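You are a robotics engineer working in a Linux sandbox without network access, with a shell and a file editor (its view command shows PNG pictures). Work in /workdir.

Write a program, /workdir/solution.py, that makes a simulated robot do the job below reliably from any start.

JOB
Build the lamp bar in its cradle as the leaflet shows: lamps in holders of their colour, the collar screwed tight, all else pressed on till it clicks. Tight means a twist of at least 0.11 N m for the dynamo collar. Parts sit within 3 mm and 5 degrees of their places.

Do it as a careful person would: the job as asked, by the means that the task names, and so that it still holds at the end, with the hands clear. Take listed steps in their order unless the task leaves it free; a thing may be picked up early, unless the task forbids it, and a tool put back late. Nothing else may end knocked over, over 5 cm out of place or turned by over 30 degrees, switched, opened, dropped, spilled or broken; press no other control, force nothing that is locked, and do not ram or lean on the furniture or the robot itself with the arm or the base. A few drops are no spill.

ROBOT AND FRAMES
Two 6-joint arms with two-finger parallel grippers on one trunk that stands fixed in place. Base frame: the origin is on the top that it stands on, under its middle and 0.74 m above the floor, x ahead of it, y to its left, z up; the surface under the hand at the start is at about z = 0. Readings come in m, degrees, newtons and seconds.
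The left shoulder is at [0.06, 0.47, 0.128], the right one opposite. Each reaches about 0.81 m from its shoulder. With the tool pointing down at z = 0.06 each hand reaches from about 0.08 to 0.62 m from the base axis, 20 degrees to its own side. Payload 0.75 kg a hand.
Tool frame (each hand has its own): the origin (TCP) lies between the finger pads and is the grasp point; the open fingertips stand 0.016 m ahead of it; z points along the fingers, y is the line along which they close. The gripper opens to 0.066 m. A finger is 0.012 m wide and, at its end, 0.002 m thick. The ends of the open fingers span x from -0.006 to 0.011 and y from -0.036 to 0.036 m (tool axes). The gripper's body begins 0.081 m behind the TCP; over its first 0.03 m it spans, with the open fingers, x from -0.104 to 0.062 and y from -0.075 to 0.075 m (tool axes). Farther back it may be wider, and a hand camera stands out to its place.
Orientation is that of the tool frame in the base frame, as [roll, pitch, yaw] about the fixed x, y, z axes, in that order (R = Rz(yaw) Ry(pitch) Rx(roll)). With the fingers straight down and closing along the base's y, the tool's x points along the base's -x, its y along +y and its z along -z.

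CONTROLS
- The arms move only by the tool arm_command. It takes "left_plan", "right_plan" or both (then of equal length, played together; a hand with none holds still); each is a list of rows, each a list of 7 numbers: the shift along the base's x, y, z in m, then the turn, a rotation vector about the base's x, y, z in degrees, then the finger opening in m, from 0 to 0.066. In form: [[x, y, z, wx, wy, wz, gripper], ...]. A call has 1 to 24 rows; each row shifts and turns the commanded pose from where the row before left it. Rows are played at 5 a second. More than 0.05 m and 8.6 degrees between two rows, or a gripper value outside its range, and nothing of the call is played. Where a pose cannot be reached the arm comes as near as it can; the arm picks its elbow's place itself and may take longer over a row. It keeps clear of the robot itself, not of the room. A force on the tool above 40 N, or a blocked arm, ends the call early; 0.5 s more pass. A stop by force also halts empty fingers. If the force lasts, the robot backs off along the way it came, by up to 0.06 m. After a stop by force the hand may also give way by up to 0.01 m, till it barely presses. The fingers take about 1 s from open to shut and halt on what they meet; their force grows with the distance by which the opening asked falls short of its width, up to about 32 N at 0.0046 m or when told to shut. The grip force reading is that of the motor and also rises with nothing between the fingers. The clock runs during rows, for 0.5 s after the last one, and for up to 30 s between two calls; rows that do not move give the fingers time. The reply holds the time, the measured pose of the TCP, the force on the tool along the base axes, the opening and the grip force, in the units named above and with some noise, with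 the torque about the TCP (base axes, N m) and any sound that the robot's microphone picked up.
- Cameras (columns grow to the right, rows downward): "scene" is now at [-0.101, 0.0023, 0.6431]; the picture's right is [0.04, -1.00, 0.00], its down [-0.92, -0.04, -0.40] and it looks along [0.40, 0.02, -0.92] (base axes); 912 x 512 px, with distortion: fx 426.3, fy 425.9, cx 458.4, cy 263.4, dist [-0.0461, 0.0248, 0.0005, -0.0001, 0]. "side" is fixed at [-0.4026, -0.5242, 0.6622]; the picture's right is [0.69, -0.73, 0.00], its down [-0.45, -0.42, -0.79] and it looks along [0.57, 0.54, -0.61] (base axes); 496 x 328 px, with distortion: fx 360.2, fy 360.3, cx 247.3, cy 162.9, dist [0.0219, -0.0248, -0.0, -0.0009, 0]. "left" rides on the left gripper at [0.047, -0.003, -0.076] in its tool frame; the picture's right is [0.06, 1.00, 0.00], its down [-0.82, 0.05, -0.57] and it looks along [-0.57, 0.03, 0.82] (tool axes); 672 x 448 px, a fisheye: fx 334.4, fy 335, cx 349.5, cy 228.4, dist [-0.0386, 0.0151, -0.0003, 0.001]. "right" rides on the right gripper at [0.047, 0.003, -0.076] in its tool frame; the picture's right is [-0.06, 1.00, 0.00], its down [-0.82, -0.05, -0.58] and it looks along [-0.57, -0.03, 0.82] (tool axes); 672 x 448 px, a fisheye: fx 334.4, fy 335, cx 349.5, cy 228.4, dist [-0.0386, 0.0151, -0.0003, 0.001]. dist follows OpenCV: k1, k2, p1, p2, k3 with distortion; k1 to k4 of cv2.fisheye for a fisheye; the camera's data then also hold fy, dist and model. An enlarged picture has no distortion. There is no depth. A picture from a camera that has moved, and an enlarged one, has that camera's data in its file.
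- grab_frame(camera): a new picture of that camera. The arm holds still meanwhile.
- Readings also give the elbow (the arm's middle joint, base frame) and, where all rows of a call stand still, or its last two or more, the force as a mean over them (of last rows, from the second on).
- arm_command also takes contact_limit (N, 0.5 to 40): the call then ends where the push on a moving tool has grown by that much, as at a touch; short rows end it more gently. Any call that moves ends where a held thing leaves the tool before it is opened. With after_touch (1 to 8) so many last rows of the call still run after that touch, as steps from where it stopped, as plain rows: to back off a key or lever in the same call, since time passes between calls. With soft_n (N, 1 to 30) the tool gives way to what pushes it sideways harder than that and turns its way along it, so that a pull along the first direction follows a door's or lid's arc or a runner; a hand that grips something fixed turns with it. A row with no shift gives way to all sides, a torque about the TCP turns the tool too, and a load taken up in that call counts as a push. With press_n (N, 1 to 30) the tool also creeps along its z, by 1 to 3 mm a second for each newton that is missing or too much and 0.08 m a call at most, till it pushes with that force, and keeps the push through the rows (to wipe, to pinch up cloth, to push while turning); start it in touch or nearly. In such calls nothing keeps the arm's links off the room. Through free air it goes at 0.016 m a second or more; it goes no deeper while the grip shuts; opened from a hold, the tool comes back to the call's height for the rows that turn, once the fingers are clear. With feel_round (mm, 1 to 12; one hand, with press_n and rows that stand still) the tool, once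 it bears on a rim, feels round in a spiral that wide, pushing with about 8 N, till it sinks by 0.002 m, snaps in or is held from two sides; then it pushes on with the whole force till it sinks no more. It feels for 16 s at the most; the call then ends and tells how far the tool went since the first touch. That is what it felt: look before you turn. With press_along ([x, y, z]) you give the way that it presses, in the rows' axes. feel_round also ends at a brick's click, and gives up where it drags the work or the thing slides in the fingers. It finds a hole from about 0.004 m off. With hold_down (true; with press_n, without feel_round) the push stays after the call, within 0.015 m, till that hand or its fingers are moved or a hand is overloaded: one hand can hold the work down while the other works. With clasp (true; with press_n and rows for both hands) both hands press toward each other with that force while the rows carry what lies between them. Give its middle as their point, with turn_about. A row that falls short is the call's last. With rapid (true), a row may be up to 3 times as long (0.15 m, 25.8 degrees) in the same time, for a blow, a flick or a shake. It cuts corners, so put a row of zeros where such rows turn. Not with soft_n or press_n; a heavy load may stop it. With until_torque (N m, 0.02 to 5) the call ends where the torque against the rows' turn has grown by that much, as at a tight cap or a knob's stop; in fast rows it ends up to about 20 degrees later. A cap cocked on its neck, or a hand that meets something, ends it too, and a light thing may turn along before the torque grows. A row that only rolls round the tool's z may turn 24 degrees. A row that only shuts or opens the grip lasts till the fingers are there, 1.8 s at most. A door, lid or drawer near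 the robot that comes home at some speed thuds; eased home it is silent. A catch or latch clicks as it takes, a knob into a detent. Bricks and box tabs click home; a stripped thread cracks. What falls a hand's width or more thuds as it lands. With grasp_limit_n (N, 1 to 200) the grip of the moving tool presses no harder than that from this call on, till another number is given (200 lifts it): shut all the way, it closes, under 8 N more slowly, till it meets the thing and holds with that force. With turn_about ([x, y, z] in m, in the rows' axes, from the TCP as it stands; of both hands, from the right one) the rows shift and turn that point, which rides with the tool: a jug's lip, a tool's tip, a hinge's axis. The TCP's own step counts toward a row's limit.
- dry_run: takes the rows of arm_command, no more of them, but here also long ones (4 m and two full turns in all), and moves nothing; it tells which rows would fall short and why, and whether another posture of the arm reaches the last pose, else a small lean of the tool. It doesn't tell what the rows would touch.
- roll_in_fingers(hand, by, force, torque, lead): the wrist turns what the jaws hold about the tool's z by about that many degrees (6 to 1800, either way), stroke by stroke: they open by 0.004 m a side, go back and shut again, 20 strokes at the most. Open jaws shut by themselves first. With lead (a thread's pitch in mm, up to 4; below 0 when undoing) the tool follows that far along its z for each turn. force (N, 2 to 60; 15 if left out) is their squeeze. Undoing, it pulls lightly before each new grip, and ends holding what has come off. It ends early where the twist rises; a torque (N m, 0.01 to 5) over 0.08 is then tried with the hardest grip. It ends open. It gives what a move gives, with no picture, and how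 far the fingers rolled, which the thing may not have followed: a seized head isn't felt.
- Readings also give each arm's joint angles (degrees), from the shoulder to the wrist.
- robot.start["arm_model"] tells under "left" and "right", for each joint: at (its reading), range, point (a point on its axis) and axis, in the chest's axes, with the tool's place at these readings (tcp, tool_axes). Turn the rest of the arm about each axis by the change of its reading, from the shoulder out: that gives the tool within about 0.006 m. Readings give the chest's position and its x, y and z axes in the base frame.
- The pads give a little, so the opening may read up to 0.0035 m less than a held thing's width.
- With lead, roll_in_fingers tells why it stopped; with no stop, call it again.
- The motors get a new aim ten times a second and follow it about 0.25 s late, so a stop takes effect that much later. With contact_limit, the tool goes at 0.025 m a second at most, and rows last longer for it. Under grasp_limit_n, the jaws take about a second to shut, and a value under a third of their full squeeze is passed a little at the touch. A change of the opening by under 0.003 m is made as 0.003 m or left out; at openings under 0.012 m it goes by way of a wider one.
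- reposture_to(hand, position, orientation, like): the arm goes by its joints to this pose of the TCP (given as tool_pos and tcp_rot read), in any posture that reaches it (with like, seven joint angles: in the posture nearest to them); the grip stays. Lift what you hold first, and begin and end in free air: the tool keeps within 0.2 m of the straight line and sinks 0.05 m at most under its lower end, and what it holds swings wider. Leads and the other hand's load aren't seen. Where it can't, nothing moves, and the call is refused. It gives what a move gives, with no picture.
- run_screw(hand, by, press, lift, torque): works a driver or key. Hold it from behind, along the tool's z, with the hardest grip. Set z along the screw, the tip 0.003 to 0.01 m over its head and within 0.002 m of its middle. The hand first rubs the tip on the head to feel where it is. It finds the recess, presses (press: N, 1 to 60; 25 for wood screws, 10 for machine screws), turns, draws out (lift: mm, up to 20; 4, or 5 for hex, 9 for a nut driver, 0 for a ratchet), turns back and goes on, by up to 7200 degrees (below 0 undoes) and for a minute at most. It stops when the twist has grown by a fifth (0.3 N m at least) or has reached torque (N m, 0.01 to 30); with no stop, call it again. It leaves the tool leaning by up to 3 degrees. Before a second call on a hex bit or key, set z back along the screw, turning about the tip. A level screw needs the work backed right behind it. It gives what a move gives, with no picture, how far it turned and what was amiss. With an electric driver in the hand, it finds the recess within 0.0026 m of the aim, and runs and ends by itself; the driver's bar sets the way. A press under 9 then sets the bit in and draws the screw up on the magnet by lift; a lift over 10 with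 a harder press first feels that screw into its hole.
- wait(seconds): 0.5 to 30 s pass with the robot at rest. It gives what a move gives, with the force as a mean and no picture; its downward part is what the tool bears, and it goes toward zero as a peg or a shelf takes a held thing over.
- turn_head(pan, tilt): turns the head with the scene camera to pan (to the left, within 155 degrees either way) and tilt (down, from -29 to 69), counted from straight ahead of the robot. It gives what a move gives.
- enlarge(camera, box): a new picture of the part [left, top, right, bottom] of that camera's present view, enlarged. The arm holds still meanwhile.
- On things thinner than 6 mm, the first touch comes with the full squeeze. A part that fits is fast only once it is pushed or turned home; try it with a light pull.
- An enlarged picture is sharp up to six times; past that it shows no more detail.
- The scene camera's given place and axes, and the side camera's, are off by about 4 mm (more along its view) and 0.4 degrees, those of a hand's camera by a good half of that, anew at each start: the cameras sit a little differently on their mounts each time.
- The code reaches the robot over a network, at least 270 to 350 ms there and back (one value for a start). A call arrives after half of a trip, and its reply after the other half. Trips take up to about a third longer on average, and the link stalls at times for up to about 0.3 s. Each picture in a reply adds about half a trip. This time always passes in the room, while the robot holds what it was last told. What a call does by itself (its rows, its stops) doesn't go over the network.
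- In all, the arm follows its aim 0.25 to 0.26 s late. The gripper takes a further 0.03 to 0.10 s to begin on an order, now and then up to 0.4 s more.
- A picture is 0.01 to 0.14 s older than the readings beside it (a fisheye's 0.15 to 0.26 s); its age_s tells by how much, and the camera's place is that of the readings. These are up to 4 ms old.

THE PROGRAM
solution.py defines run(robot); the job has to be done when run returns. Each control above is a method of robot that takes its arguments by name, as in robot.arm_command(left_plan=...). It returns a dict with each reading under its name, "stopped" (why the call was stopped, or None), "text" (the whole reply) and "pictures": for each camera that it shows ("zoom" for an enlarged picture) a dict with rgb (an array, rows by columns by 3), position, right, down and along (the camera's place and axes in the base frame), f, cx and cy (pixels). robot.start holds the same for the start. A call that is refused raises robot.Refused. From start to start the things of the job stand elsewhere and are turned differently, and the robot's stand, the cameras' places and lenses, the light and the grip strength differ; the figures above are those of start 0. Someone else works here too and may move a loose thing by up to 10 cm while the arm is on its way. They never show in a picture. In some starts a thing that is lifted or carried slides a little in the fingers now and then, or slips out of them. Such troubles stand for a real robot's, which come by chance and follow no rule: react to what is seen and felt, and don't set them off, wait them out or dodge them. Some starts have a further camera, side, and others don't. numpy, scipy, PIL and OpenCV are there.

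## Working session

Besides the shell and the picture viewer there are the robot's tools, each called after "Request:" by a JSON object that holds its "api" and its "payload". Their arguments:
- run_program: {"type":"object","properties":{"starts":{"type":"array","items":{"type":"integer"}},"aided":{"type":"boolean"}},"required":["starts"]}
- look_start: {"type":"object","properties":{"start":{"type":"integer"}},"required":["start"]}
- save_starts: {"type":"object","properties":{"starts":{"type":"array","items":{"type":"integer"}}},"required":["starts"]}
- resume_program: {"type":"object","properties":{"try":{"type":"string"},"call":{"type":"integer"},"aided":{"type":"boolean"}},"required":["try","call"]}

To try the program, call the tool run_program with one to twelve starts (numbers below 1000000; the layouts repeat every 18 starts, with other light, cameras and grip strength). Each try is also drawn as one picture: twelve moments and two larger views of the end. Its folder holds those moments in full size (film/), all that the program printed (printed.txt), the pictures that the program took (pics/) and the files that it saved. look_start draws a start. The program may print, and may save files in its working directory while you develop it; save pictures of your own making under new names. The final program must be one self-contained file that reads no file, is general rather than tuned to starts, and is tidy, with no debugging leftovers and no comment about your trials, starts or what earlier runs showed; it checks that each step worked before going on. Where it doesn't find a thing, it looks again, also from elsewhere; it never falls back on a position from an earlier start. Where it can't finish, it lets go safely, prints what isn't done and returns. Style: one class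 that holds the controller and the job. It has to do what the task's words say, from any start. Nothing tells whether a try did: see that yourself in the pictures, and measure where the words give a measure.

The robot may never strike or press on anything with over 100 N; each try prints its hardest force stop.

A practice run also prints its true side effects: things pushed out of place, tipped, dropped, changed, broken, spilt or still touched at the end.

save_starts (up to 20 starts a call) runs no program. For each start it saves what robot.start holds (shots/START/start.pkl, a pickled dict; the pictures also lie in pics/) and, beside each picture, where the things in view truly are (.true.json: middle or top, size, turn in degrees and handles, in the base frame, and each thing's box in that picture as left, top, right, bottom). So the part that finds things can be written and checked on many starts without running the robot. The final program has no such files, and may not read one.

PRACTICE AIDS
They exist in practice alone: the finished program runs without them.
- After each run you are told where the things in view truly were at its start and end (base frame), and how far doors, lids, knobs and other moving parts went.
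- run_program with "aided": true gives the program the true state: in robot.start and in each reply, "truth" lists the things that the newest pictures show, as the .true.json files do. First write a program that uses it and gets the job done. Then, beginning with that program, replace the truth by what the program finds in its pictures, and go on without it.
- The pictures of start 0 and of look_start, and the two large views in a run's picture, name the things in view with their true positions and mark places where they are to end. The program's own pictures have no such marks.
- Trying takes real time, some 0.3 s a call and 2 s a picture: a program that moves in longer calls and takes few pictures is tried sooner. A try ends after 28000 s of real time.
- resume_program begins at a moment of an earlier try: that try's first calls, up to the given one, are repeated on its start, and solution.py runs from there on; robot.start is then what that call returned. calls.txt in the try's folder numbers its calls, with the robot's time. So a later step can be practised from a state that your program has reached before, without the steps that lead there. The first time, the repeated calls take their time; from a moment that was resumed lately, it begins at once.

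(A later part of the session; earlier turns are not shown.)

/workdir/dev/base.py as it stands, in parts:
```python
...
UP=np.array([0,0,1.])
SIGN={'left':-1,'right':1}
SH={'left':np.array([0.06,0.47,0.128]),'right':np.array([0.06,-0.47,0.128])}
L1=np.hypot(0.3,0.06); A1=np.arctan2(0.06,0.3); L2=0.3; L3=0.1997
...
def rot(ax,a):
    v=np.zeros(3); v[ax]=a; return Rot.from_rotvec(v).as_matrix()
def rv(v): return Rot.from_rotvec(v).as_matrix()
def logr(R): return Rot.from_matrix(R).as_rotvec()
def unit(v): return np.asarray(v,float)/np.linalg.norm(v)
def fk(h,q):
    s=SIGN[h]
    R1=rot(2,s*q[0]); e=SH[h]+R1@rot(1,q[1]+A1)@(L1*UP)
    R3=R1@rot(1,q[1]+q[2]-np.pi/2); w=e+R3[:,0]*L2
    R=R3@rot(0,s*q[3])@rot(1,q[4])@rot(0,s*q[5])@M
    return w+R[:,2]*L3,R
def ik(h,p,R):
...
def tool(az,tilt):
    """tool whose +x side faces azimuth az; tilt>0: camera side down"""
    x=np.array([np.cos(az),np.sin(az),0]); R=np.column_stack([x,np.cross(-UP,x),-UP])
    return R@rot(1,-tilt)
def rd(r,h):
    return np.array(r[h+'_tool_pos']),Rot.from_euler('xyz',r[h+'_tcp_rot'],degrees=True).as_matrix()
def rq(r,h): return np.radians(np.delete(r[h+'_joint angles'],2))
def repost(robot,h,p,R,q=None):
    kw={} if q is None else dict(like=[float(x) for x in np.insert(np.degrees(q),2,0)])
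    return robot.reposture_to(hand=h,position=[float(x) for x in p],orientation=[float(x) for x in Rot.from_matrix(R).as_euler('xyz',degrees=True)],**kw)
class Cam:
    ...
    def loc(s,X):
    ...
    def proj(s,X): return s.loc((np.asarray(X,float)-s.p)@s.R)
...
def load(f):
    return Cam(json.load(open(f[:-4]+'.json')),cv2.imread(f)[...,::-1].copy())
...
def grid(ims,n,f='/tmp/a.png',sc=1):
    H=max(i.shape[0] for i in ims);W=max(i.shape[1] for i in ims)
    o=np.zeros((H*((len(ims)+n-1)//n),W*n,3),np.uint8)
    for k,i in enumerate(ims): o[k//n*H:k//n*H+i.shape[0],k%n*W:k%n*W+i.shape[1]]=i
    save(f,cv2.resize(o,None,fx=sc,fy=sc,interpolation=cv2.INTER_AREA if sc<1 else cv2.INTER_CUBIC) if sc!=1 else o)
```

```bash
cd /workdir/dev; cat > ba.py <<'EOF'
from base import *
import glob
from scipy.optimize import least_squares
from scipy.ndimage import map_coordinates
from scipy.sparse import lil_matrix
D0=dict(bx=172,by=32.5,ba=0,hz=28,hr=9.3,y1=85,y2=125,y3=165,oz=31,orr=14.6,pz=22,pw=21,pl=185,cz=6,cw=37,cl=199,sz=18,sw=33,sl=70,
 ax=300,ay=195,aa=0,aw=50,al=130,az=6,kx=-27,kw=14,kl=126,kz=18,kp=42,kr=4,ex=285,ey=-82,ea=0,ew=35,el=110,ez=6,fy=60,fw=18,fl=45,fz=16,blk=50,bw=7.3,bl=9.9)
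names=list(D0)
def circ(c,r,n):
    t=np.linspace(0,2*np.pi,n,endpoint=False); return np.array(c)+r*np.c_[np.cos(t),np.sin(t),0*t], np.c_[-np.sin(t),np.cos(t),0*t]
def line(a,b,n):
    a=np.array(a,float);b=np.array(b,float); t=np.linspace(0.06,0.94,n)[:,None]; return a+(b-a)*t, np.tile(unit(b-a),(n,1))
def rect(cx,cy,w,l,z,nl,nw):
    return [line([cx+s*w,cy-l,z],[cx+s*w,cy+l,z],nl) for s in (-1,1)]+[line([cx-w,cy+s*l,z],[cx+w,cy+s*l,z],nw) for s in (-1,1)]
def model(v):
    class d: pass
    for k,x in zip(names,v): setattr(d,k,x)
    A=[circ([0,s*y,d.hz],d.hr,20) for s in(-1,1) for y in (d.y1,d.y2,d.y3)]+[circ([0,0,d.oz],d.orr,24)]
    for s in (-1,1):
        for t in (-1,1): A.append(line([s*d.pw,t*75,d.pz],[s*d.pw,t*d.pl,d.pz],10))
        A.append(line([s*d.pw,-70,d.pz],[s*d.pw,70,d.pz],10))
        A.append(line([-d.pw,s*d.pl,d.pz],[d.pw,s*d.pl,d.pz],6))
        A.append(line([s*d.sw,-d.sl,d.sz],[s*d.sw,d.sl,d.sz],10))
        for t in (-1,1): A.append(line([s*22,t*d.sl,d.sz],[s*d.sw,t*d.sl,d.sz],3))
    A+=rect(0,0,d.cw,d.cl,d.cz,24,8)
    B=rect(0,0,d.aw,d.al,d.az,18,10)+rect(d.kx,0,d.kw,d.kl,d.kz,14,3)+[circ([d.kx,(k-2.5)*d.kp,d.kz],d.kr,8) for k in range(6)]
    C=rect(0,0,d.ew,d.el,d.ez,16,8)+rect(0,d.fy,d.fw,d.fl,d.fz,6,3)
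    P=[];T=[]
    for G,x,y,a in ((A,d.bx,d.by,d.ba),(B,d.ax,d.ay,d.aa),(C,d.ex,d.ey,d.ea)):
        R=rot(2,np.radians(a)); P.append(np.vstack([g[0] for g in G])@R.T+[x,y,0]); T.append(np.vstack([g[1] for g in G])@R.T)
    return np.vstack(P)/1000,np.vstack(T)
def pj(c,x,X): return c.loc((X-c.p-x[:3]/1000)@(rv(np.radians(x[3:]))@c.R))
def search(c,x,P,T,L):
    u=pj(c,x,P); t=pj(c,x,P+T*1e-4)-u; n=np.c_[-t[:,1],t[:,0]]; n/=np.linalg.norm(n,axis=1,keepdims=True)
    s=np.arange(-L-1,L+1.1,0.5); g=u[:,None]+n[:,None]*s[None,:,None]
    I=np.stack([map_coordinates(c.im[...,k],[g[...,1],g[...,0]],order=1) for k in range(3)],-1)
    ok=map_coordinates(c.ok,[g[...,1],g[...,0]],order=0).all(1)&(((P-c.p)@c.R[:,2])>0.02)
    e=np.linalg.norm(I[:,2:]-I[:,:-2],axis=2); ss=s[1:-1]
    k=np.argmax((e*np.exp(-0.5*(ss/L)**2))[:,1:-1],1)+1; i=np.arange(len(k)); a,b,cc=e[i,k-1],e[i,k],e[i,k+1]
    ok&=(b>=a)&(b>=cc)&(b>5)
    off=ss[k]+0.25*(a-cc)/np.minimum(a-2*b+cc,-1e-6)
    return np.where(ok)[0],(u+n*off[:,None])[ok],n[ok]
def rings(c):
    h=cv2.cvtColor(c.rgb,cv2.COLOR_RGB2HSV).astype(int); H,S,V=h[...,0],h[...,1],h[...,2]; out={}
    for k,m in (('r',((H<6)|(H>172))&(S>130)&(V>90)),('g',(H>50)&(H<85)&(S>80)&(V>50)),('y',(H>18)&(H<32)&(S>150)&(V>150)),('w',(S<30)&(V>200))):
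        n,l,st,ce=cv2.connectedComponentsWithStats(np.uint8(m)); out[k]=ce[1:][st[1:,4]>25]
    return out
def prep(L,v):
    for h in SIGN:
        A=np.array([e['pic']['rgb'].max(2) for e in L if e['h']==h])
        ok=cv2.erode(np.uint8(np.percentile(A,75,axis=0)>115),np.ones((7,7)))
        for e in L:
            if e['h']==h: e['c']=Cam(e['pic']); e['c'].ok=ok
    for e in L:
        c=e['c']; c.im=cv2.GaussianBlur(c.rgb.astype(np.float32),(0,0),0.7); rg=rings(c)
        X=np.array([[0,y,0.026] for y in (-.165,-.125,-.085,0,.085,.125,.165)])@rot(2,np.radians(v[2])).T+[v[0]/1000,v[1]/1000,0]; x=np.zeros(6)
        for gate in (45,20,8):
            u=pj(c,x,X); I=[];U=[]
            for i,k in enumerate('rgywygr'):
                if len(rg[k]):
                    d=np.linalg.norm(rg[k]-u[i],axis=1)
                    if d.min()<gate: I.append(i);U.append(rg[k][d.argmin()])
            if I: x=least_squares(lambda x:np.r_[(pj(c,x,X[I])-U).ravel()/1.5,x[:3]/5,x[3:]/3],x,loss='soft_l1').x
        e['x']=x
def solve(cams,xs,v,free,Ls):
    fi=[names.index(k) for k in free]; N=len(cams)
    for L in Ls:
        P,T=model(v); obs=[search(c,x,P,T,L*getattr(c,'sc',1)) for c,x in zip(cams,xs)]
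        for it in range(3):
            P,_=model(v); dP=[]
            for i in fi:
                w=v.copy(); w[i]+=0.01; dP.append(model(w)[0])
            H=np.zeros((6*N+len(fi),)*2); g=np.zeros(len(H)); rms=[]
            for k,(c,x,(I,U,n)) in enumerate(zip(cams,xs,obs)):
                f=lambda x,P:((pj(c,x,P[I])-U)*n).sum(1); r=f(x,P)
                J=np.array([(f(x+0.01*np.eye(6)[j],P)-r)/0.01 for j in range(6)]+[(f(x,p)-r)/0.01 for p in dP]).T
                w=1/(1+(r/(L*0.25*getattr(c,'sc',1)))**2)/0.25; ix=np.r_[6*k:6*k+6,6*N:len(H)]
                H[np.ix_(ix,ix)]+=J.T@(J*w[:,None]); g[ix]+=J.T@(r*w); pr=1/np.array([6,6,6,3,3,3.])**2
                H[ix[:6],ix[:6]]+=pr; g[ix[:6]]+=pr*x; rms.append(np.median(abs(r)))
            ix=np.arange(6*N,len(H)); pr=np.array([1e4 if k in('y3','bx','by','ba','cz') else 0.05 for k in free]); H[ix,ix]+=pr
            s=-np.linalg.solve(H,g); xs=xs+s[:6*N].reshape(-1,6); v=v.copy(); v[fi]+=s[6*N:]
    return xs,v,rms
if __name__=='__main__':
    L=pickle.load(open('../runs/005_start0/log.pkl','rb')); v=np.array([D0[k] for k in names],float); prep(L,v)
    cams=[e['c'] for e in L]; xs=np.array([e['x'] for e in L])
    Z=[load(f) for f in sorted(glob.glob('../runs/005_start0/pics/*zoom.png'))]
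    for c in Z: c.im=cv2.GaussianBlur(c.rgb.astype(np.float32),(0,0),0.7); c.ok=np.ones(c.rgb.shape[:2],np.uint8); c.sc=1
    cams+=Z; xs=np.vstack([xs,np.zeros((2,6))])
    xs,v,rms=solve(cams,xs,v,[],[10,8,6,4,4])
    xs,v,rms=solve(cams,xs,v,names,[4,4,3,3,2,2,2])
    print({k:round(float(x),1) for k,x in zip(names,v)}); print(np.round(rms,2)); print(xs[-2:])
    for e,x in zip(L,xs):
        e['x']=x; p,R=rd(e['r'],e['h']); c=e['c']; dR=rv(np.radians(x[3:])); pt=c.p+x[:3]/1000+dR@(p-c.p)
        e['dp']=(pt-p)*1000; e['dr']=x[3:]
        print(e['h'][0],np.degrees(rq(e['r'],e['h'])).round(),e['dp'].round(1),e['dr'].round(1))
    pickle.dump([{k:e[k] for k in('h','r','dp','dr','x')} for e in L],open('cal0.pkl','wb'))
    ims=[]; P,_=model(v)
    for k in (0,3,7,21,27,41):
        im=cams[k].rgb.copy()
        for u in pj(cams[k],xs[k],P): cv2.circle(im,tuple(int(a*16) for a in np.clip(u,-9,2000)),12,(255,0,255),-1,cv2.LINE_AA,4)
        ims.append(im[:448,:672])
    grid(ims,3,sc=0.9)
EOF
time python3 ba.py
```

```text
{'bx': 172.0, 'by': 32.5, 'ba': -0.0, 'hz': 29.8, 'hr': 9.0, 'y1': 85.0, 'y2': 125.0, 'y3': 165.0, 'oz': 32.2, 'orr': 14.7, 'pz': 22.1, 'pw': 21.0, 'pl': 185.1, 'cz': 6.0, 'cw': 37.5, 'cl': 200.1, 'sz': 18.8, 'sw': 32.7, 'sl': 69.6, 'ax': 302.7, 'ay': 197.6, 'aa': 0.0, 'aw': 51.2, 'al': 130.6, 'az': 2.1, 'kx': -28.6, 'kw': 14.1, 'kl': 126.1, 'kz': 18.3, 'kp': 42.0, 'kr': 4.1, 'ex': 287.0, 'ey': -82.7, 'ea': 0.0, 'ew': 35.8, 'el': 110.8, 'ez': 3.8, 'fy': 60.3, 'fw': 18.0, 'fl': 45.1, 'fz': 16.7, 'blk': 50.0, 'bw': 7.3, 'bl': 9.9}
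[0.17 0.15 0.14 0.19 0.14 0.28 0.15 0.16 0.22 0.17 0.18 0.2  0.16 0.21 0.18 0.16 0.18 0.13 0.16 0.17 0.17 0.23 0.16 0.22 0.16 0.19 0.13 0.15 0.14 0.18 0.16 0.15 0.12
 0.19 0.15 0.15 0.13 0.16 0.14 0.18 0.19 0.19]
[[-0.1216 -3.1962  6.3675  0.2048  0.2002  0.1019]
 [ 0.525  -1.4709  7.4874  0.0596  0.2808  0.0624]]
l [53. 19. 98. 31. 90. 47.] [ 2.4 -5.8 -0.4] [-0.1 -1.1 -0.9]
l [ 72.  24.  74. -14.  96. -47.] [ 0.6 -7.5  3.9] [-0.5 -0.8 -0.8]
l [ 70.  15.  94. -14.  86. -41.] [ 1.  -7.5  3.3] [-0.5 -0.7 -1. ]
l [ 37. -22. 130.  20.  64. -71.] [ 1.9 -2.7  1.7] [ 0.3 -1.  -0.7]
l [  72.   16.   91.   -8.   55. -156.] [ 0.4 -7.   5.1] [-0.4 -0.9 -0.9]
l [ 58. -29. 144.   8.  48. -28.] [ 1.7 -5.2  3.4] [-0.2 -0.7 -0.9]
l [ 57.  -3. 126.  50.  42.  94.] [ 1.6 -4.8  2. ] [-0.  -0.8 -1. ]
l [ 60.   9. 102.  17.  82.  54.] [ 3.  -6.8  1.9] [-0.1 -0.9 -0.9]
l [ 48. -34. 144.  12.  62. -32.] [ 2.6 -4.2  3. ] [ 0.1 -0.8 -0.8]
l [ 67.   3. 111.   0.  66. 108.] [ 2.8 -8.5  3.4] [-0.2 -0.6 -1. ]
l [ 66.  40.  50.  17. 102.  61.] [ 1.3 -7.3  2.1] [-0.4 -1.1 -0.4]
l [ 69. -12. 120.   0.  73.   5.] [ 2.  -6.5  3.7] [-0.5 -0.8 -0.8]
l [ 76.  -6. 122.   0.  65.  50.] [ 1.5 -8.3  4.1] [-0.6 -0.6 -1. ]
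l [ 73.   2. 105.   0.  74.   5.] [ 1.1 -7.1  3.8] [-0.6 -0.7 -0.8]
l [66. 16. 90. 15. 87. 49.] [ 2.1 -6.7  2.5] [-0.6 -0.8 -0.8]
l [  72.    9.   97.  -11.   58. -146.] [ 0.5 -6.9  5.1] [-0.4 -1.  -0.9]
l [ 67.  11.  94. -16.  87. -51.] [ 1.4 -7.7  3.9] [-0.3 -0.9 -1. ]
l [ 68.  40.  54.  12. 104.  38.] [ 1.1 -7.3  2.3] [-0.5 -0.9 -0.5]
l [58. 16. 96. 21. 70. 82.] [ 2.1 -6.6  1.6] [-0.  -1.  -0.9]
l [69. 35. 62. 18. 95. 62.] [ 1.6 -7.1  2.5] [-0.5 -0.9 -0.5]
r [  78.   47.   47.  -15.   75. -128.] [ 3.9 -5.   4.8] [-1.6 -2.6  0.6]
r [ 61.  -7. 126.  36.  30. 127.] [-0.2 -4.6 -1.3] [-2.  -1.2  2.8]
r [ 53.  11. 102.  41.  77.  70.] [ 3.4 -8.  -2.1] [-2.2 -1.   2.7]
r [  69.   41.   52.    0.   89. -110.] [ 5.7 -6.2  2.8] [-2.2 -1.9  0.9]
r [ 72.  15.  92. -21.  73. -88.] [ 5.5 -4.3  6.8] [-1.9 -2.5  1.1]
r [ 73.  47.  46.  13.  73. 140.] [ 4.4 -5.6 -0.2] [-1.8 -2.   1.3]
r [ 68.  30.  69.  14.  68. 136.] [ 4.5 -5.6 -0.2] [-1.9 -1.9  1.6]
r [ 56.   7. 108.  42.  46. 107.] [-0.8 -6.  -2.7] [-1.9 -1.3  2.8]
r [ 74.  21.  85. -16.  86. -53.] [ 5.9 -3.3  6.5] [-1.9 -2.4  1.2]
r [ 56.  -2. 121.  39.  33. 121.] [-1.3 -4.6 -2. ] [-1.9 -1.2  2.9]
r [ 59.  36.  64.  35. 101.  61.] [ 5.3 -6.4 -1.9] [-2.3 -1.5  2. ]
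r [ 72.  26.  74.   0.  81. 148.] [ 7.1 -4.8  2.8] [-1.9 -2.2  1.4]
r [  77.   16.   90.  -16.   62. -129.] [ 6.3 -4.8  4.7] [-1.7 -2.4  1.2]
r [ 75.  17.  91.  -0.  73. -18.] [ 6.4 -5.6  3.2] [-2.  -1.8  1.8]
r [77. 15. 94.  0. 72. 38.] [ 7.  -4.5  4.3] [-1.8 -1.6  1.7]
r [  72.   35.   61.    0.   86. -159.] [ 6.4 -5.3  3.2] [-2.  -2.4  1.1]
r [ 68.  22.  86.  26.  38. 140.] [-0.1 -5.  -2.3] [-1.7 -1.8  2.2]
r [ 63.  30.  74.  38.  58. 108.] [ 0.4 -6.2 -3.7] [-1.9 -1.6  2.3]
r [  67.   30.   67.   -0.   85. -160.] [ 5.7 -5.7  3.7] [-2.2 -2.5  1.2]
r [  63.   24.   81.    0.   76. -112.] [ 5.4 -6.2  3.3] [-2.5 -2.   1.5]
real	0m13.162s
user	0m19.898s
sys	0m0.439s
```

View /tmp/a.png

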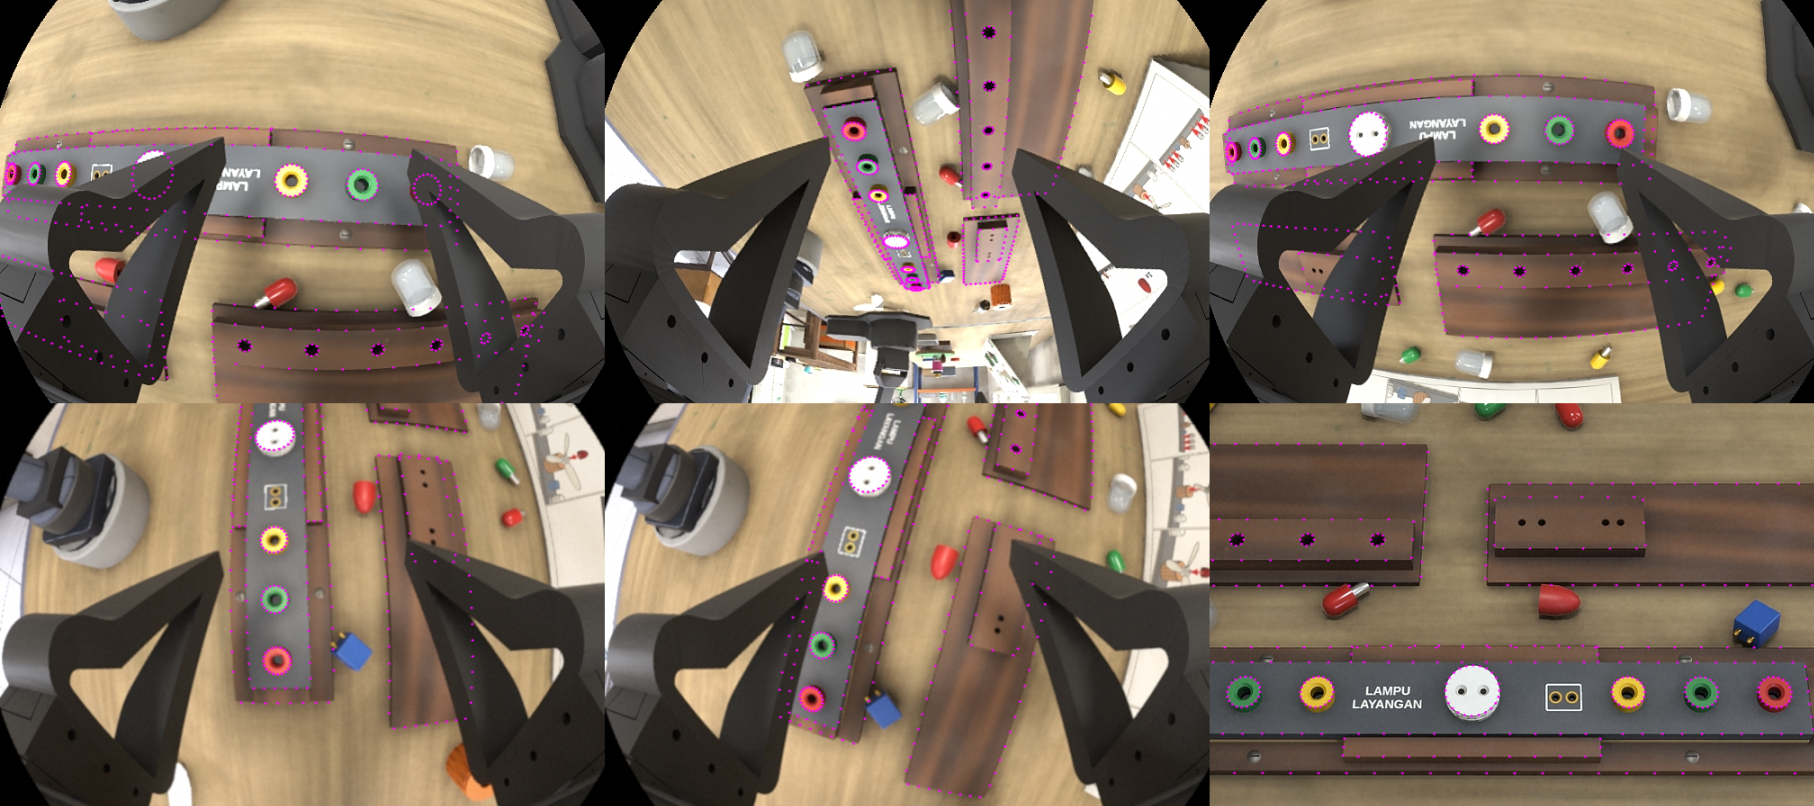

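```bash
cd /workdir/dev; python3 - <<'EOF'
s=open('ba.py').read()
s=s.replace("def model(v):","def slab(w,l,z,nl,nw):\n    out=[]\n    for g,nrm in zip(rect(0,0,w,l,z,nl,nw),([-1,0,0],[1,0,0],[0,-1,0],[0,1,0])):\n        out.append((g[0],g[1],np.tile(nrm,(len(g[0]),1))))\n        out.append((g[0]*[1,1,0],g[1],-np.tile(nrm,(len(g[0]),1))))\n    return out\nNRM=[None]\ndef model(v):")
s=s.replace("A+=rect(0,0,d.cw,d.cl,d.cz,24,8)","A+=slab(d.cw,d.cl,d.cz,24,8)").replace("B=rect(0,0,d.aw,d.al,d.az,18,10)","B=slab(d.aw,d.al,d.az,18,10)").replace("C=rect(0,0,d.ew,d.el,d.ez,16,8)","C=slab(d.ew,d.el,d.ez,16,8)")
s=s.replace("P=[];T=[]","P=[];T=[];NRM[0]=np.vstack([g[2] if len(g)>2 else 0*g[0] for g in A+B+C])")
s=s.replace("    e=np.linalg.norm(I[:,2:]","    ok&=((c.p-P)*NRM[0]).sum(1)<=0\n    e=np.linalg.norm(I[:,2:]")
s=s.replace("('y3','bx','by','ba','cz')","('y3','bx','by','ba')").replace("hz=28","hz=27").replace("oz=31","oz=29").replace("pz=22","pz=19").replace("sz=18","sz=16").replace("ax=300,ay=195","ax=302,ay=197").replace("ex=285","ex=287")
s=s.replace("        print(e['h'][0]","        if 0: print(e['h'][0]")
open('ba.py','w').write(s)
EOF
python3 ba.py
cat > kfit.py <<'EOF'
from base import *
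from scipy.optimize import least_squares
def chain(h,q):
    s=SIGN[h]; R1=rot(2,s*q[0]); e=SH[h]+R1@rot(1,q[1]+A1)@(L1*UP); R3=R1@rot(1,q[1]+q[2]-np.pi/2); w=e+R3[:,0]*L2
    R4=R3@rot(0,s*q[3]); R=R4@rot(1,q[4])@rot(0,s*q[5])@M; p=w+R[:,2]*L3
    ax=np.array([s*UP,R1[:,1],R1[:,1],s*R3[:,0],R4[:,1],s*R[:,2]]); pt=np.array([SH[h],SH[h],e,w,w,w])
    return p,R,ax,pt
def basis(h,q):
    p,R,ax,pt=chain(h,q); J=np.vstack([np.cross(ax,p-pt).T*1000*np.pi/180,ax.T])
    com=[((pt[1]+pt[2])/2,0.8,1),((pt[2]+pt[3])/2,0.8,2),(pt[3]+R[:,2]*0.1,0.9,5)]
    tau=np.array([sum(np.cross(c-pt[j],-UP*m*9.8)@ax[j] for c,m,k in com if j<=k) for j in range(6)])
    Z=np.zeros((3,3))
    return dict(off=J,sag=J*tau,sgn=J*np.tanh(tau/0.1),tool=np.block([[R,Z],[Z,R]]),base=np.block([[np.eye(3),np.cross(np.eye(3),p-SH[h]).T*17.45],[Z,np.eye(3)]]),gain=J*(q-[1,0.3,1.6,0,1,0]),s1=J*np.sin(q),c1=J*np.cos(q))
if __name__=='__main__':
  L=pickle.load(open(sys.argv[1],'rb'))
  for h in SIGN:
    E=[e for e in L if e['h']==h]; W=np.array([1/.5]*3+[1/.15]*3)
    for ks in (['off'],['off','tool'],['off','tool','base'],['off','tool','sag'],['off','tool','sag','base'],['off','tool','sag','base','sgn'],['off','tool','sag','base','gain']):
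        sg=dict(off=2,tool=[2,2,2,.3,.3,.3],base=[4,4,4,.5,.5,.5],sag=[.3,.3,.3,1,1,1],sgn=.5,gain=1)
        S=np.concatenate([np.ones(6)*sg[k] for k in ks])
        A=np.array([np.hstack([basis(h,rq(e['r'],h))[k] for k in ks]) for e in E]); y=np.array([np.r_[e['dp'],e['dr']] for e in E])
        def fit(ix):
            a=(A[ix]*W[:,None]).reshape(-1,len(S)); return np.linalg.solve(a.T@a+np.diag(1/S**2),a.T@(y[ix]*W).ravel())
        x=fit(np.arange(len(E))); loo=np.array([y[i]-A[i]@fit(np.delete(np.arange(len(E)),i)) for i in range(len(E))])
        print(h,ks,'loo',np.sqrt((loo**2).mean(0)).round(2))
        if len(ks) in (4,5): print(x.reshape(-1,6).round(2))
EOF
python3 kfit.py cal0.pkl
```

```text
{'bx': 172.0, 'by': 32.5, 'ba': -0.0, 'hz': 28.5, 'hr': 9.0, 'y1': 85.0, 'y2': 125.0, 'y3': 165.0, 'oz': 30.9, 'orr': 14.7, 'pz': 20.7, 'pw': 21.0, 'pl': 185.0, 'cz': 5.7, 'cw': 37.1, 'cl': 199.2, 'sz': 17.5, 'sw': 32.7, 'sl': 69.7, 'ax': 302.0, 'ay': 197.5, 'aa': 0.0, 'aw': 50.1, 'al': 130.0, 'az': 3.9, 'kx': -28.0, 'kw': 14.0, 'kl': 126.0, 'kz': 17.5, 'kp': 42.0, 'kr': 4.1, 'ex': 287.0, 'ey': -82.4, 'ea': -0.0, 'ew': 35.3, 'el': 110.2, 'ez': 3.9, 'fy': 60.0, 'fw': 18.0, 'fl': 45.1, 'fz': 15.7, 'blk': 50.0, 'bw': 7.3, 'bl': 9.9}
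[0.14 0.09 0.1  0.17 0.11 0.22 0.16 0.15 0.18 0.11 0.15 0.15 0.12 0.15 0.14 0.12 0.11 0.12 0.14 0.13 0.19 0.16 0.15 0.19 0.14 0.12 0.12 0.11 0.12 0.13 0.14 0.1  0.13
 0.17 0.15 0.15 0.14 0.13 0.14 0.16 0.09 0.14]
[[-1.6554 -3.5515  4.4271  0.2283  0.0611  0.1184]
 [-1.0941 -4.0372  5.2213  0.2531  0.1273  0.1436]]
left ['off'] loo [1.37 1.23 1.42 0.16 0.1  0.06]
left ['off', 'tool'] loo [1.04 0.9  1.44 0.11 0.11 0.06]
left ['off', 'tool', 'base'] loo [0.18 0.17 0.18 0.04 0.04 0.02]
left ['off', 'tool', 'sag'] loo [1.08 0.67 0.79 0.17 0.14 0.07]
left ['off', 'tool', 'sag', 'base'] loo [0.19 0.18 0.18 0.04 0.04 0.03]
[[ 0.35 -0.24 -0.26 -1.16 -0.31 -0.14]
 [ 0.44 -0.87 -2.36 -0.05 -0.12  0.  ]
 [ 0.   -0.   -0.03  0.1   0.    0.  ]
 [-0.65 -4.73 -2.77  0.01  0.36 -0.02]]
left ['off', 'tool', 'sag', 'base', 'sgn'] loo [0.19 0.18 0.18 0.04 0.04 0.03]
[[ 0.35 -0.22 -0.24 -1.18 -0.31 -0.13]
 [ 0.44 -0.89 -2.36 -0.05 -0.12  0.  ]
 [ 0.   -0.   -0.03  0.02  0.16  0.  ]
 [-0.68 -4.75 -2.75 -0.    0.37 -0.02]
 [ 0.   -0.01 -0.01  0.02 -0.04  0.  ]]
left ['off', 'tool', 'sag', 'base', 'gain'] loo [0.18 0.19 0.17 0.04 0.05 0.02]
[[ 0.33 -0.02 -0.34 -1.17 -0.27 -0.15]
 [ 0.38 -0.86 -2.08 -0.05 -0.13  0.  ]
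 [ 0.   -0.04 -0.01  0.14  0.02  0.  ]
 [-0.67 -4.86 -2.68  0.03  0.37 -0.02]
 [ 0.13  0.27  0.01  0.03  0.    0.  ]]
right ['off'] loo [1.16 0.87 0.52 0.19 0.24 0.13]
right ['off', 'tool'] loo [0.7  0.34 0.41 0.15 0.2  0.07]
right ['off', 'tool', 'base'] loo [0.22 0.18 0.16 0.05 0.06 0.04]
right ['off', 'tool', 'sag'] loo [0.7  0.36 0.22 0.17 0.18 0.07]
right ['off', 'tool', 'sag', 'base'] loo [0.22 0.18 0.17 0.04 0.06 0.04]
[[ 0.88  0.03 -0.32 -2.93  1.29  0.13]
 [ 0.21  0.89 -3.07 -0.09  0.12  0.  ]
 [ 0.   -0.01  0.03  0.04 -0.05 -0.  ]
 [ 4.95 -1.16 -1.11 -0.1   0.23  0.06]]
right ['off', 'tool', 'sag', 'base', 'sgn'] loo [0.22 0.18 0.17 0.05 0.06 0.04]
[[ 0.88  0.04 -0.3  -2.93  1.29  0.13]
 [ 0.21  0.89 -3.07 -0.09  0.12  0.  ]
 [ 0.   -0.01  0.03  0.06 -0.1  -0.  ]
 [ 4.94 -1.15 -1.1  -0.1   0.23  0.05]
 [ 0.    0.   -0.02 -0.01  0.01 -0.  ]]
right ['off', 'tool', 'sag', 'base', 'gain'] loo [0.23 0.2  0.17 0.04 0.06 0.03]
[[ 0.88  0.02 -0.37 -2.93  1.28  0.13]
 [ 0.17  0.89 -3.02 -0.09  0.11  0.  ]
 [ 0.   -0.    0.03  0.12 -0.07 -0.  ]
 [ 4.94 -1.4  -0.8  -0.13  0.24  0.06]
 [-0.01 -0.01  0.05  0.09  0.01 -0.01]]
```

```bash
cd /workdir
cat > solution.py <<'EOF'
import sys; sys.path.insert(0,'/workdir/dev')
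from base import *
def rows(h,Q,g=0.066):
    P=[fk(h,q) for q in Q]
    return [[*map(float,b[0]-a[0]),*map(float,np.degrees(logr(b[1]@a[1].T))),g] for a,b in zip(P,P[1:])]
def run(robot):
    h='left'; log=[]
    r = robot.arm_command(left_plan=[[-0.01,0.04,0.0,0,0,0,0.066]]*6, right_plan=[[-0.01,-0.04,0.0,0,0,0,0.066]]*6)
    def go(Q,**k):
        R=rows(h,Q)
        for i in range(0,len(R),24): r=robot.arm_command(left_plan=R[i:i+24],**k)
        return r
    def path(a,b):
        n=2
        while 1:
            Q=np.linspace(a,b,n); R=np.array(rows(h,Q))
            if np.linalg.norm(R[:,:3],axis=1).max()<0.045 and np.linalg.norm(R[:,3:6],axis=1).max()<8.3 and abs(Q[1]-Q[0]).max()<0.2: return Q
            n+=1
    qc=np.radians([30,-10,100,0,80,0]); r=repost(robot,h,*fk(h,qc),qc)
    for q in ([40,-10,105,40,-30,100],[40,-10,105,-80,30,-100],[45,-5,100,100,-50,-120],[40,-10,105,0,40,60]):
        q=np.radians(q); t=r['clock']; r=go(path(qc,q)); qc=q
        print('path',np.degrees(q),np.degrees(rq(r,h)).round(1),r['stopped'],r['clock']-t)
    r=repost(robot,h,*fk(h,qc),qc)
    for P,R in (([0.2,0.2,0.1],tool(np.radians(160),0.8)),([0.25,-0.08,0.1],tool(np.radians(60),0.8)),([0.25,-0.05,0.1],tool(np.radians(120),0.))):
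        q=min(ik(h,np.array(P),R),key=lambda q:abs(q[3]))
        r=go(path(qc,q)); qc=q; print('posture',np.degrees(q).round())
        out=[]
        for st in [0.5]*5+[-0.5]*9+[0.5]*7+[0,0]:
            qn=qc+np.radians(st)*np.array([1,-1,1,1,1,1]); r=go([qc,qn]); qc=qn
            out.append(np.degrees(rq(r,h)-qc)*[1,-1,1,1,1,1])
        print(np.array(out).T.round(1))
        for k in range(3):
            A=np.radians([0.8,1.2,1.5,1.2,1.2,1.2])
            Q=[qc]+[q+A*a*(-1)**k for a in (1,-.85,.7,-.6,.5,-.4,.3,-.2,0)]
            r=go(Q); qc=q; print('dither',np.degrees(rq(r,h)-qc).round(1),((rd(r,h)[0]-fk(h,q)[0])*1000).round(1))
    print(r['text'])
EOF
```

```text
(no output)
```

Request:
{"api": "run_program", "payload": {"starts": [0], "aided": true}}

```text
start 0: the program ran to its end; ended at 137 s after 89 calls; force stops 0; side effects: none; picture: runs/006_start0/film.png
truly, at the start (base frame, m): dynamo middle [0.286, -0.333, 0.012], turned -116.0 degrees; dynamo collar middle [0.322, -0.232, 0.021], turned 105.0 degrees; blinker block middle [0.218, -0.125, 0.012], turned 50.0 degrees; red lamp middle [0.377, -0.019, 0.007], turned -158.0 degrees; green lamp middle [0.383, 0.028, 0.007], turned -51.0 degrees; yellow lamp middle [0.305, 0.321, 0.013], turned 18.0 degrees; yellow lamp middle [0.379, 0.221, 0.007], turned 155.0 degrees; green lamp middle [0.319, 0.383, 0.007], turned -101.0 degrees; red lamp middle [0.239, 0.114, 0.007], turned -145.0 degrees; lamp lens middle [0.378, 0.094, 0.012], turned -107.0 degrees; lamp lens middle [0.144, 0.267, 0.012], turned 90.0 degrees; lamp lens middle [0.239, 0.441, 0.012], turned -38.0 degrees; lamp lens middle [0.256, 0.374, 0.012], turned -89.0 degrees; lamp lens middle [0.368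, 0.437, 0.012], turned -124.0 degrees; lamp lens middle [0.23, 0.203, 0.012], turned 125.0 degrees; propeller middle [0.047, -0.3, 0.008], turned -71.0 degrees
truly, at the end (base frame, m): dynamo middle [0.286, -0.333, 0.012], turned -116.0 degrees; dynamo collar middle [0.322, -0.232, 0.021], turned 105.0 degrees; blinker block middle [0.218, -0.125, 0.012], turned 50.0 degrees; red lamp middle [0.377, -0.019, 0.007], turned -158.0 degrees; green lamp middle [0.383, 0.028, 0.007], turned -51.0 degrees; yellow lamp middle [0.305, 0.321, 0.013], turned 18.0 degrees; yellow lamp middle [0.379, 0.221, 0.007], turned 155.0 degrees; green lamp middle [0.319, 0.383, 0.007], turned -101.0 degrees; red lamp middle [0.239, 0.114, 0.007], turned -145.0 degrees; lamp lens middle [0.378, 0.094, 0.012], turned -107.0 degrees; lamp lens middle [0.144, 0.267, 0.012], turned 90.0 degrees; lamp lens middle [0.239, 0.441, 0.012], turned -38.0 degrees; lamp lens middle [0.256, 0.374, 0.012], turned -89.0 degrees; lamp lens middle [0.368, 0.437, 0.012], turned -124.0 degrees; lamp lens middle [0.23, 0.203, 0.012], turned 125.0 degrees; propeller middle [0.047, -0.3, 0.008], turned -71.0 degrees
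  -0.  -0. ]
 [-1.3 -1.8 -2.2 -2.1 -2.4 -1.9 -1.3 -0.8 -0.4 -0.7 -0.5 -0.6 -0.7 -0.7 -1.2 -1.7 -2.  -2.3 -2.2 -2.2 -2.  -2.  -2. ]
 [ 0.1 -0.1 -0.   0.4 -0.   0.5  1.   1.2  1.4  0.8  1.2  1.   0.9  0.9  0.4 -0.   0.2 -0.  -0.1 -0.   0.2  0.3  0.3]
 [-0.4 -0.7 -0.5 -0.2 -0.6 -0.1 -0.1 -0.5 -0.1 -0.3 -0.1 -0.5 -0.1 -0.1 -0.5 -0.4 -0.4 -0.2 -0.7 -0.3 -0.5 -0.3 -0.3]
 [-0.2 -0.1  0.  -0.3  0.1 -0.1 -0.2  0.3  0.   0.4  0.2  0.4  0.5  0.3 -0.1  0.  -0.2 -0.1  0.   0.  -0.2  0.1  0.1]
 [-0.1 -0.3 -0.5 -0.9 -0.4  0.1  0.2  0.7  0.   0.5  0.1  0.4  0.3  0.  -0.5 -0.2 -0.2 -0.6  0.  -0.3  0.   0.   0. ]]
dither [-0.   0.9  1.  -0.3  0.2 -0.2] [ -1.9   5.1 -14.7]
dither [-0.2  0.9  1.3 -0.   0.  -0.4] [ -1.2   6.1 -15.7]
dither [-0.   0.9  0.4 -0.6  0.3  0.3] [ -1.1   3.8 -12.4]
posture [70. 45. 45. -0. 90. 10.]
[[-0.2 -0.2 -0.3 -0.1 -0.3  0.2  0.4  0.2  0.1  0.3  0.3  0.1  0.4  0.4 -0.1 -0.2 -0.3 -0.3 -0.3 -0.4 -0.4 -0.4 -0.4]
 [-0.9 -1.4 -1.9 -2.4 -2.2 -1.7 -1.2 -0.7 -0.7 -0.5 -0.4 -0.6 -0.3 -0.6 -1.1 -1.6 -2.1 -2.2 -2.3 -2.1 -2.3 -2.2 -2.2]
 [ 0.9  0.7  0.5  0.3  0.3  0.8  1.   1.3  0.7  0.8  1.3  0.9  1.1  1.1  0.6  0.1  0.4  0.3  0.1  0.4  0.2  0.2  0.2]
 [-0.1 -0.2 -0.2 -0.3 -0.1  0.3  0.1  0.2  0.3 -0.   0.1  0.3  0.1  0.3 -0.  -0.1 -0.2 -0.1 -0.1 -0.  -0.1 -0.1 -0.1]
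 [-0.  -0.4 -0.4 -0.3 -0.3 -0.3 -0.3  0.1  0.4  0.1  0.2  0.4 -0.  -0.   0.3  0.4 -0.2 -0.2 -0.3 -0.5  0.4  0.4  0.4]
 [-0.3 -0.3 -0.4 -0.2 -0.5 -0.   0.2  0.1 -0.   0.1  0.1 -0.   0.3  0.3 -0.2 -0.3 -0.4 -0.4 -0.5 -0.5 -0.5 -0.5 -0.5]]
dither [-0.1  1.6 -0.2  0.   0.7 -0. ] [  0.6   3.1 -14.3]
dither [-0.1  1.6  0.2  0.1 -0.1 -0.1] [  0.9   2.3 -16.7]
dither [-0.   1.2  1.4  0.1 -0.1  0.1] [ -2.3   5.1 -18.1]
clock: 136.9
left_tool_pos: [0.2477, -0.0449, 0.0819]
left_tcp_rot: [179.6, -2.4, 120.1]
left_force: [-2.8, 7.3, -2.9]
left_wrist_torque: [-0.02, -0.02, 0.05]
left_gripper_width: 0.0659
left_grip_force: 0.0
left_joint angles: [69.9, 45.9, 0.0, 46.6, 0.1, 90.0, 10.0]
left_elbow: [0.1479, 0.2289, 0.294]
right_tool_pos: [0.2759, -0.3385, 0.2236]
right_tcp_rot: [-179.8, -0.5, -179.5]
right_force: [0.2, 0.2, 0.9]
right_wrist_torque: [0.0, -0.03, 0.01]
right_gripper_width: 0.0659
right_grip_force: 0.0
right_joint angles: [31.3, -19.7, 0.0, 111.1, 0.1, 89.2, 30.8]
right_elbow: [0.0209, -0.493, 0.431]
left joints allow a turn about the tool's z of: [180.0, -160.0]
chest position: [0.0001, -0.0001, 0.1279]
chest axes: [[1.0, 0.0, 0.0], [0.0, 1.0, 0.0], [0.0, 0.0, 1.0]]
head pan, tilt: [2.3, 66.7]
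```

```bash
cd /workdir; head -32 runs/006_start0/printed.txt | cut -c1-200
```

```text
path [ 40. -10. 105.  40. -30. 100.] [ 39.6  -9.4 105.   39.9 -29.5  99.4] None 5.1000000000000005
path [  40.  -10.  105.  -80.   30. -100.] [  40.    -9.3  105.3  -79.1   30.  -100.4] None 10.0
path [  45.   -5.  100.  100.  -50. -120.] [  44.6   -4.3  100.9   99.8  -50.  -119.7] None 5.5
path [ 40. -10. 105.   0.  40.  60.] [ 40.4  -8.5 104.7  -0.6  40.2  60.6] None 4.899999999999999
posture [ 89. -13. 143. -62.  49. 111.]
[[-0.7 -0.6 -0.4 -0.3 -0.6 -0.1  0.4  0.4  0.6  0.5  0.3  0.3  0.4  0.2 -0.3 -0.6 -0.8 -0.6 -0.5 -0.3 -0.1 -0.1 -0.1]
 [-0.8 -0.7 -0.8 -1.1 -0.9 -0.4 -0.4 -0.3 -0.3 -0.4 -0.1 -0.   0.1 -0.1 -0.7 -0.8 -1.  -0.9 -1.1 -0.9 -0.6 -0.6 -0.6]
 [-0.   0.1 -0.1 -0.2 -0.2  0.4  0.6  0.8  0.8  0.9  1.   1.1  1.2  0.7  0.2 -0.  -0.   0.1 -0.1 -0.  -0.  -0.  -0. ]
 [-0.2 -0.1 -0.  -0.3  0.2  0.3  0.4  0.2  0.5  0.3  0.4  0.3  0.4  0.8  0.3  0.3 -0.2 -0.2 -0.1 -0.   0.4  0.6  0.6]
 [-0.7 -0.5 -0.3 -0.2 -0.4  0.1  0.2 -0.1  0.3  0.1 -0.1 -0.2 -0.1  0.  -0.4 -0.4 -0.8 -0.6 -0.3 -0.1 -0.2 -0.2 -0.2]
 [-0.5 -0.4 -0.3  0.1 -0.3  0.2  0.2  0.6  0.4  0.8 -0.1  0.3  0.5 -0.2 -0.7 -0.5 -0.4 -0.3 -0.2 -0.2 -0.2 -0.2 -0.2]]
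dither [-0.   0.5  0.6  0.2  0.1 -0.1] [-0.   4.7 -5.7]
dither [ 0.1  0.5  0.7 -0.2 -0.3  0.5] [-0.6  3.3 -5.9]
dither [-0.1  0.3  0.7  0.3  0.  -0.2] [-0.   5.2 -5.5]
posture [ 58.  34.  76.  50.  56. -86.]
[[-0.2 -0.3 -0.2 -0.4 -0.4  0.2  0.6  0.4  0.3  0.3  0.3  0.3  0.3  0.3 -0.2 -0.2 -0.2 -0.3 -0.  -0.1 -0.  -0.  -0. ]
 [-1.3 -1.8 -2.2 -2.1 -2.4 -1.9 -1.3 -0.8 -0.4 -0.7 -0.5 -0.6 -0.7 -0.7 -1.2 -1.7 -2.  -2.3 -2.2 -2.2 -2.  -2.  -2. ]
 [ 0.1 -0.1 -0.   0.4 -0.   0.5  1.   1.2  1.4  0.8  1.2  1.   0.9  0.9  0.4 -0.   0.2 -0.  -0.1 -0.   0.2  0.3  0.3]
 [-0.4 -0.7 -0.5 -0.2 -0.6 -0.1 -0.1 -0.5 -0.1 -0.3 -0.1 -0.5 -0.1 -0.1 -0.5 -0.4 -0.4 -0.2 -0.7 -0.3 -0.5 -0.3 -0.3]
 [-0.2 -0.1  0.  -0.3  0.1 -0.1 -0.2  0.3  0.   0.4  0.2  0.4  0.5  0.3 -0.1  0.  -0.2 -0.1  0.   0.  -0.2  0.1  0.1]
 [-0.1 -0.3 -0.5 -0.9 -0.4  0.1  0.2  0.7  0.   0.5  0.1  0.4  0.3  0.  -0.5 -0.2 -0.2 -0.6  0.  -0.3  0.   0.   0. ]]
dither [-0.   0.9  1.  -0.3  0.2 -0.2] [ -1.9   5.1 -14.7]
dither [-0.2  0.9  1.3 -0.   0.  -0.4] [ -1.2   6.1 -15.7]
dither [-0.   0.9  0.4 -0.6  0.3  0.3] [ -1.1   3.8 -12.4]
posture [70. 45. 45. -0. 90. 10.]
[[-0.2 -0.2 -0.3 -0.1 -0.3  0.2  0.4  0.2  0.1  0.3  0.3  0.1  0.4  0.4 -0.1 -0.2 -0.3 -0.3 -0.3 -0.4 -0.4 -0.4 -0.4]
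 [-0.9 -1.4 -1.9 -2.4 -2.2 -1.7 -1.2 -0.7 -0.7 -0.5 -0.4 -0.6 -0.3 -0.6 -1.1 -1.6 -2.1 -2.2 -2.3 -2.1 -2.3 -2.2 -2.2]
 [ 0.9  0.7  0.5  0.3  0.3  0.8  1.   1.3  0.7  0.8  1.3  0.9  1.1  1.1  0.6  0.1  0.4  0.3  0.1  0.4  0.2  0.2  0.2]
 [-0.1 -0.2 -0.2 -0.3 -0.1  0.3  0.1  0.2  0.3 -0.   0.1  0.3  0.1  0.3 -0.  -0.1 -0.2 -0.1 -0.1 -0.  -0.1 -0.1 -0.1]
 [-0.  -0.4 -0.4 -0.3 -0.3 -0.3 -0.3  0.1  0.4  0.1  0.2  0.4 -0.  -0.   0.3  0.4 -0.2 -0.2 -0.3 -0.5  0.4  0.4  0.4]
 [-0.3 -0.3 -0.4 -0.2 -0.5 -0.   0.2  0.1 -0.   0.1  0.1 -0.   0.3  0.3 -0.2 -0.3 -0.4 -0.4 -0.5 -0.5 -0.5 -0.5 -0.5]]
dither [-0.1  1.6 -0.2  0.   0.7 -0. ] [  0.6   3.1 -14.3]
```

```bash
cd /workdir/dev; cat > t1.py <<'EOF'
from base import *
from scipy.optimize import least_squares
L=pickle.load(open('cal0.pkl','rb'))
for h in SIGN:
    E=[e for e in L if e['h']==h]
    d=np.array([np.r_[rd(e['r'],h)[0]-fk(h,rq(e['r'],h))[0],rd(e['r'],h)[1].T@(rd(e['r'],h)[0]-fk(h,rq(e['r'],h))[0])] for e in E])*1000
    print(h,d.mean(0),d.std(0))
def ortho(c,z,R=np.eye(3),t=np.zeros(3),xr=(0.66,-0.14),yr=(0.66,-0.66),s=0.002):
    X,Y=np.meshgrid(np.arange(xr[0],xr[1],-s),np.arange(yr[0],yr[1],-s),indexing='ij')
    P=np.stack([X,Y,X*0+z],-1)@R.T+t; u=c.proj(P).astype(np.float32)
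    return cv2.remap(c.rgb,u[...,0],u[...,1],cv2.INTER_LINEAR),P
ims=[];B=[]
for s in range(18):
    c=load(f'../shots/{s}/pics/000_scene.png'); o,P=ortho(c,0.03); l=np.log(cv2.blur(o,(5,5))+12.)
    l-=np.median(l.reshape(-1,3),0)
    red=l[...,0]-l[...,1]; yel=(l[...,0]+l[...,1])/2-l[...,2]; wh=l[...,2]
    best=(-9,)
    for a in np.radians(np.arange(-40,40.1,1)):
        sh=lambda m,y:np.roll(m,(round(-y*np.sin(a)/2),round(y*np.cos(a)/2)),(0,1))
        sc=sum(np.clip(sh(m,y),-1,0.5) for k in (1,-1) for m,y in ((red,165*k),(-red,125*k),(yel,85*k)))+np.clip(wh,-1,0.7)
        sc=cv2.blur(sc,(3,3)); i=np.unravel_index(sc.argmax(),sc.shape)
        if sc[i]>best[0]: best=(sc[i],a,P[i])
    print(s,round(best[0],2),round(np.degrees(best[1])),best[2]); B.append(best)
    ims.append(ortho(c,0,rot(2,best[1]),best[2]*[1,1,0],(0.56,-0.34),(0.72,-0.72),0.004)[0])
grid(ims,5)
pickle.dump(B,open('bars.pkl','wb'))
EOF
python3 t1.py
```

```text
left [-0.287   0.3082  0.1122  0.1821 -0.0155 -0.0778] [0.2363 0.2384 0.2674 0.3177 0.3988 0.2734]
right [-0.2268 -0.3915  0.2099 -0.0977 -0.0866 -0.2579] [0.25   0.2075 0.3333 0.3196 0.394  0.3528]
0 3.7 -1 [0.17  0.036 0.03 ]
1 3.7 -1 [0.27  0.038 0.03 ]
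2 3.7 -1 [0.274 0.04  0.03 ]
3 3.7 -1 [0.266 0.036 0.03 ]
4 3.7 0 [0.166 0.042 0.03 ]
5 3.7 -1 [0.268 0.03  0.03 ]
6 3.7 0 [ 0.118 -0.006  0.03 ]
7 3.7 -1 [0.276 0.042 0.03 ]
8 3.7 0 [ 0.122 -0.01   0.03 ]
9 3.7 0 [0.268 0.034 0.03 ]
10 3.7 0 [ 0.224 -0.016  0.03 ]
11 3.7 1 [0.266 0.042 0.03 ]
12 3.7 -1 [0.276 0.04  0.03 ]
13 3.7 0 [ 0.226 -0.016  0.03 ]
14 3.7 -1 [0.27  0.036 0.03 ]
15 3.7 0 [ 0.216 -0.014  0.03 ]
16 3.7 0 [ 0.224 -0.008  0.03 ]
17 3.7 0 [0.168 0.03  0.03 ]
```

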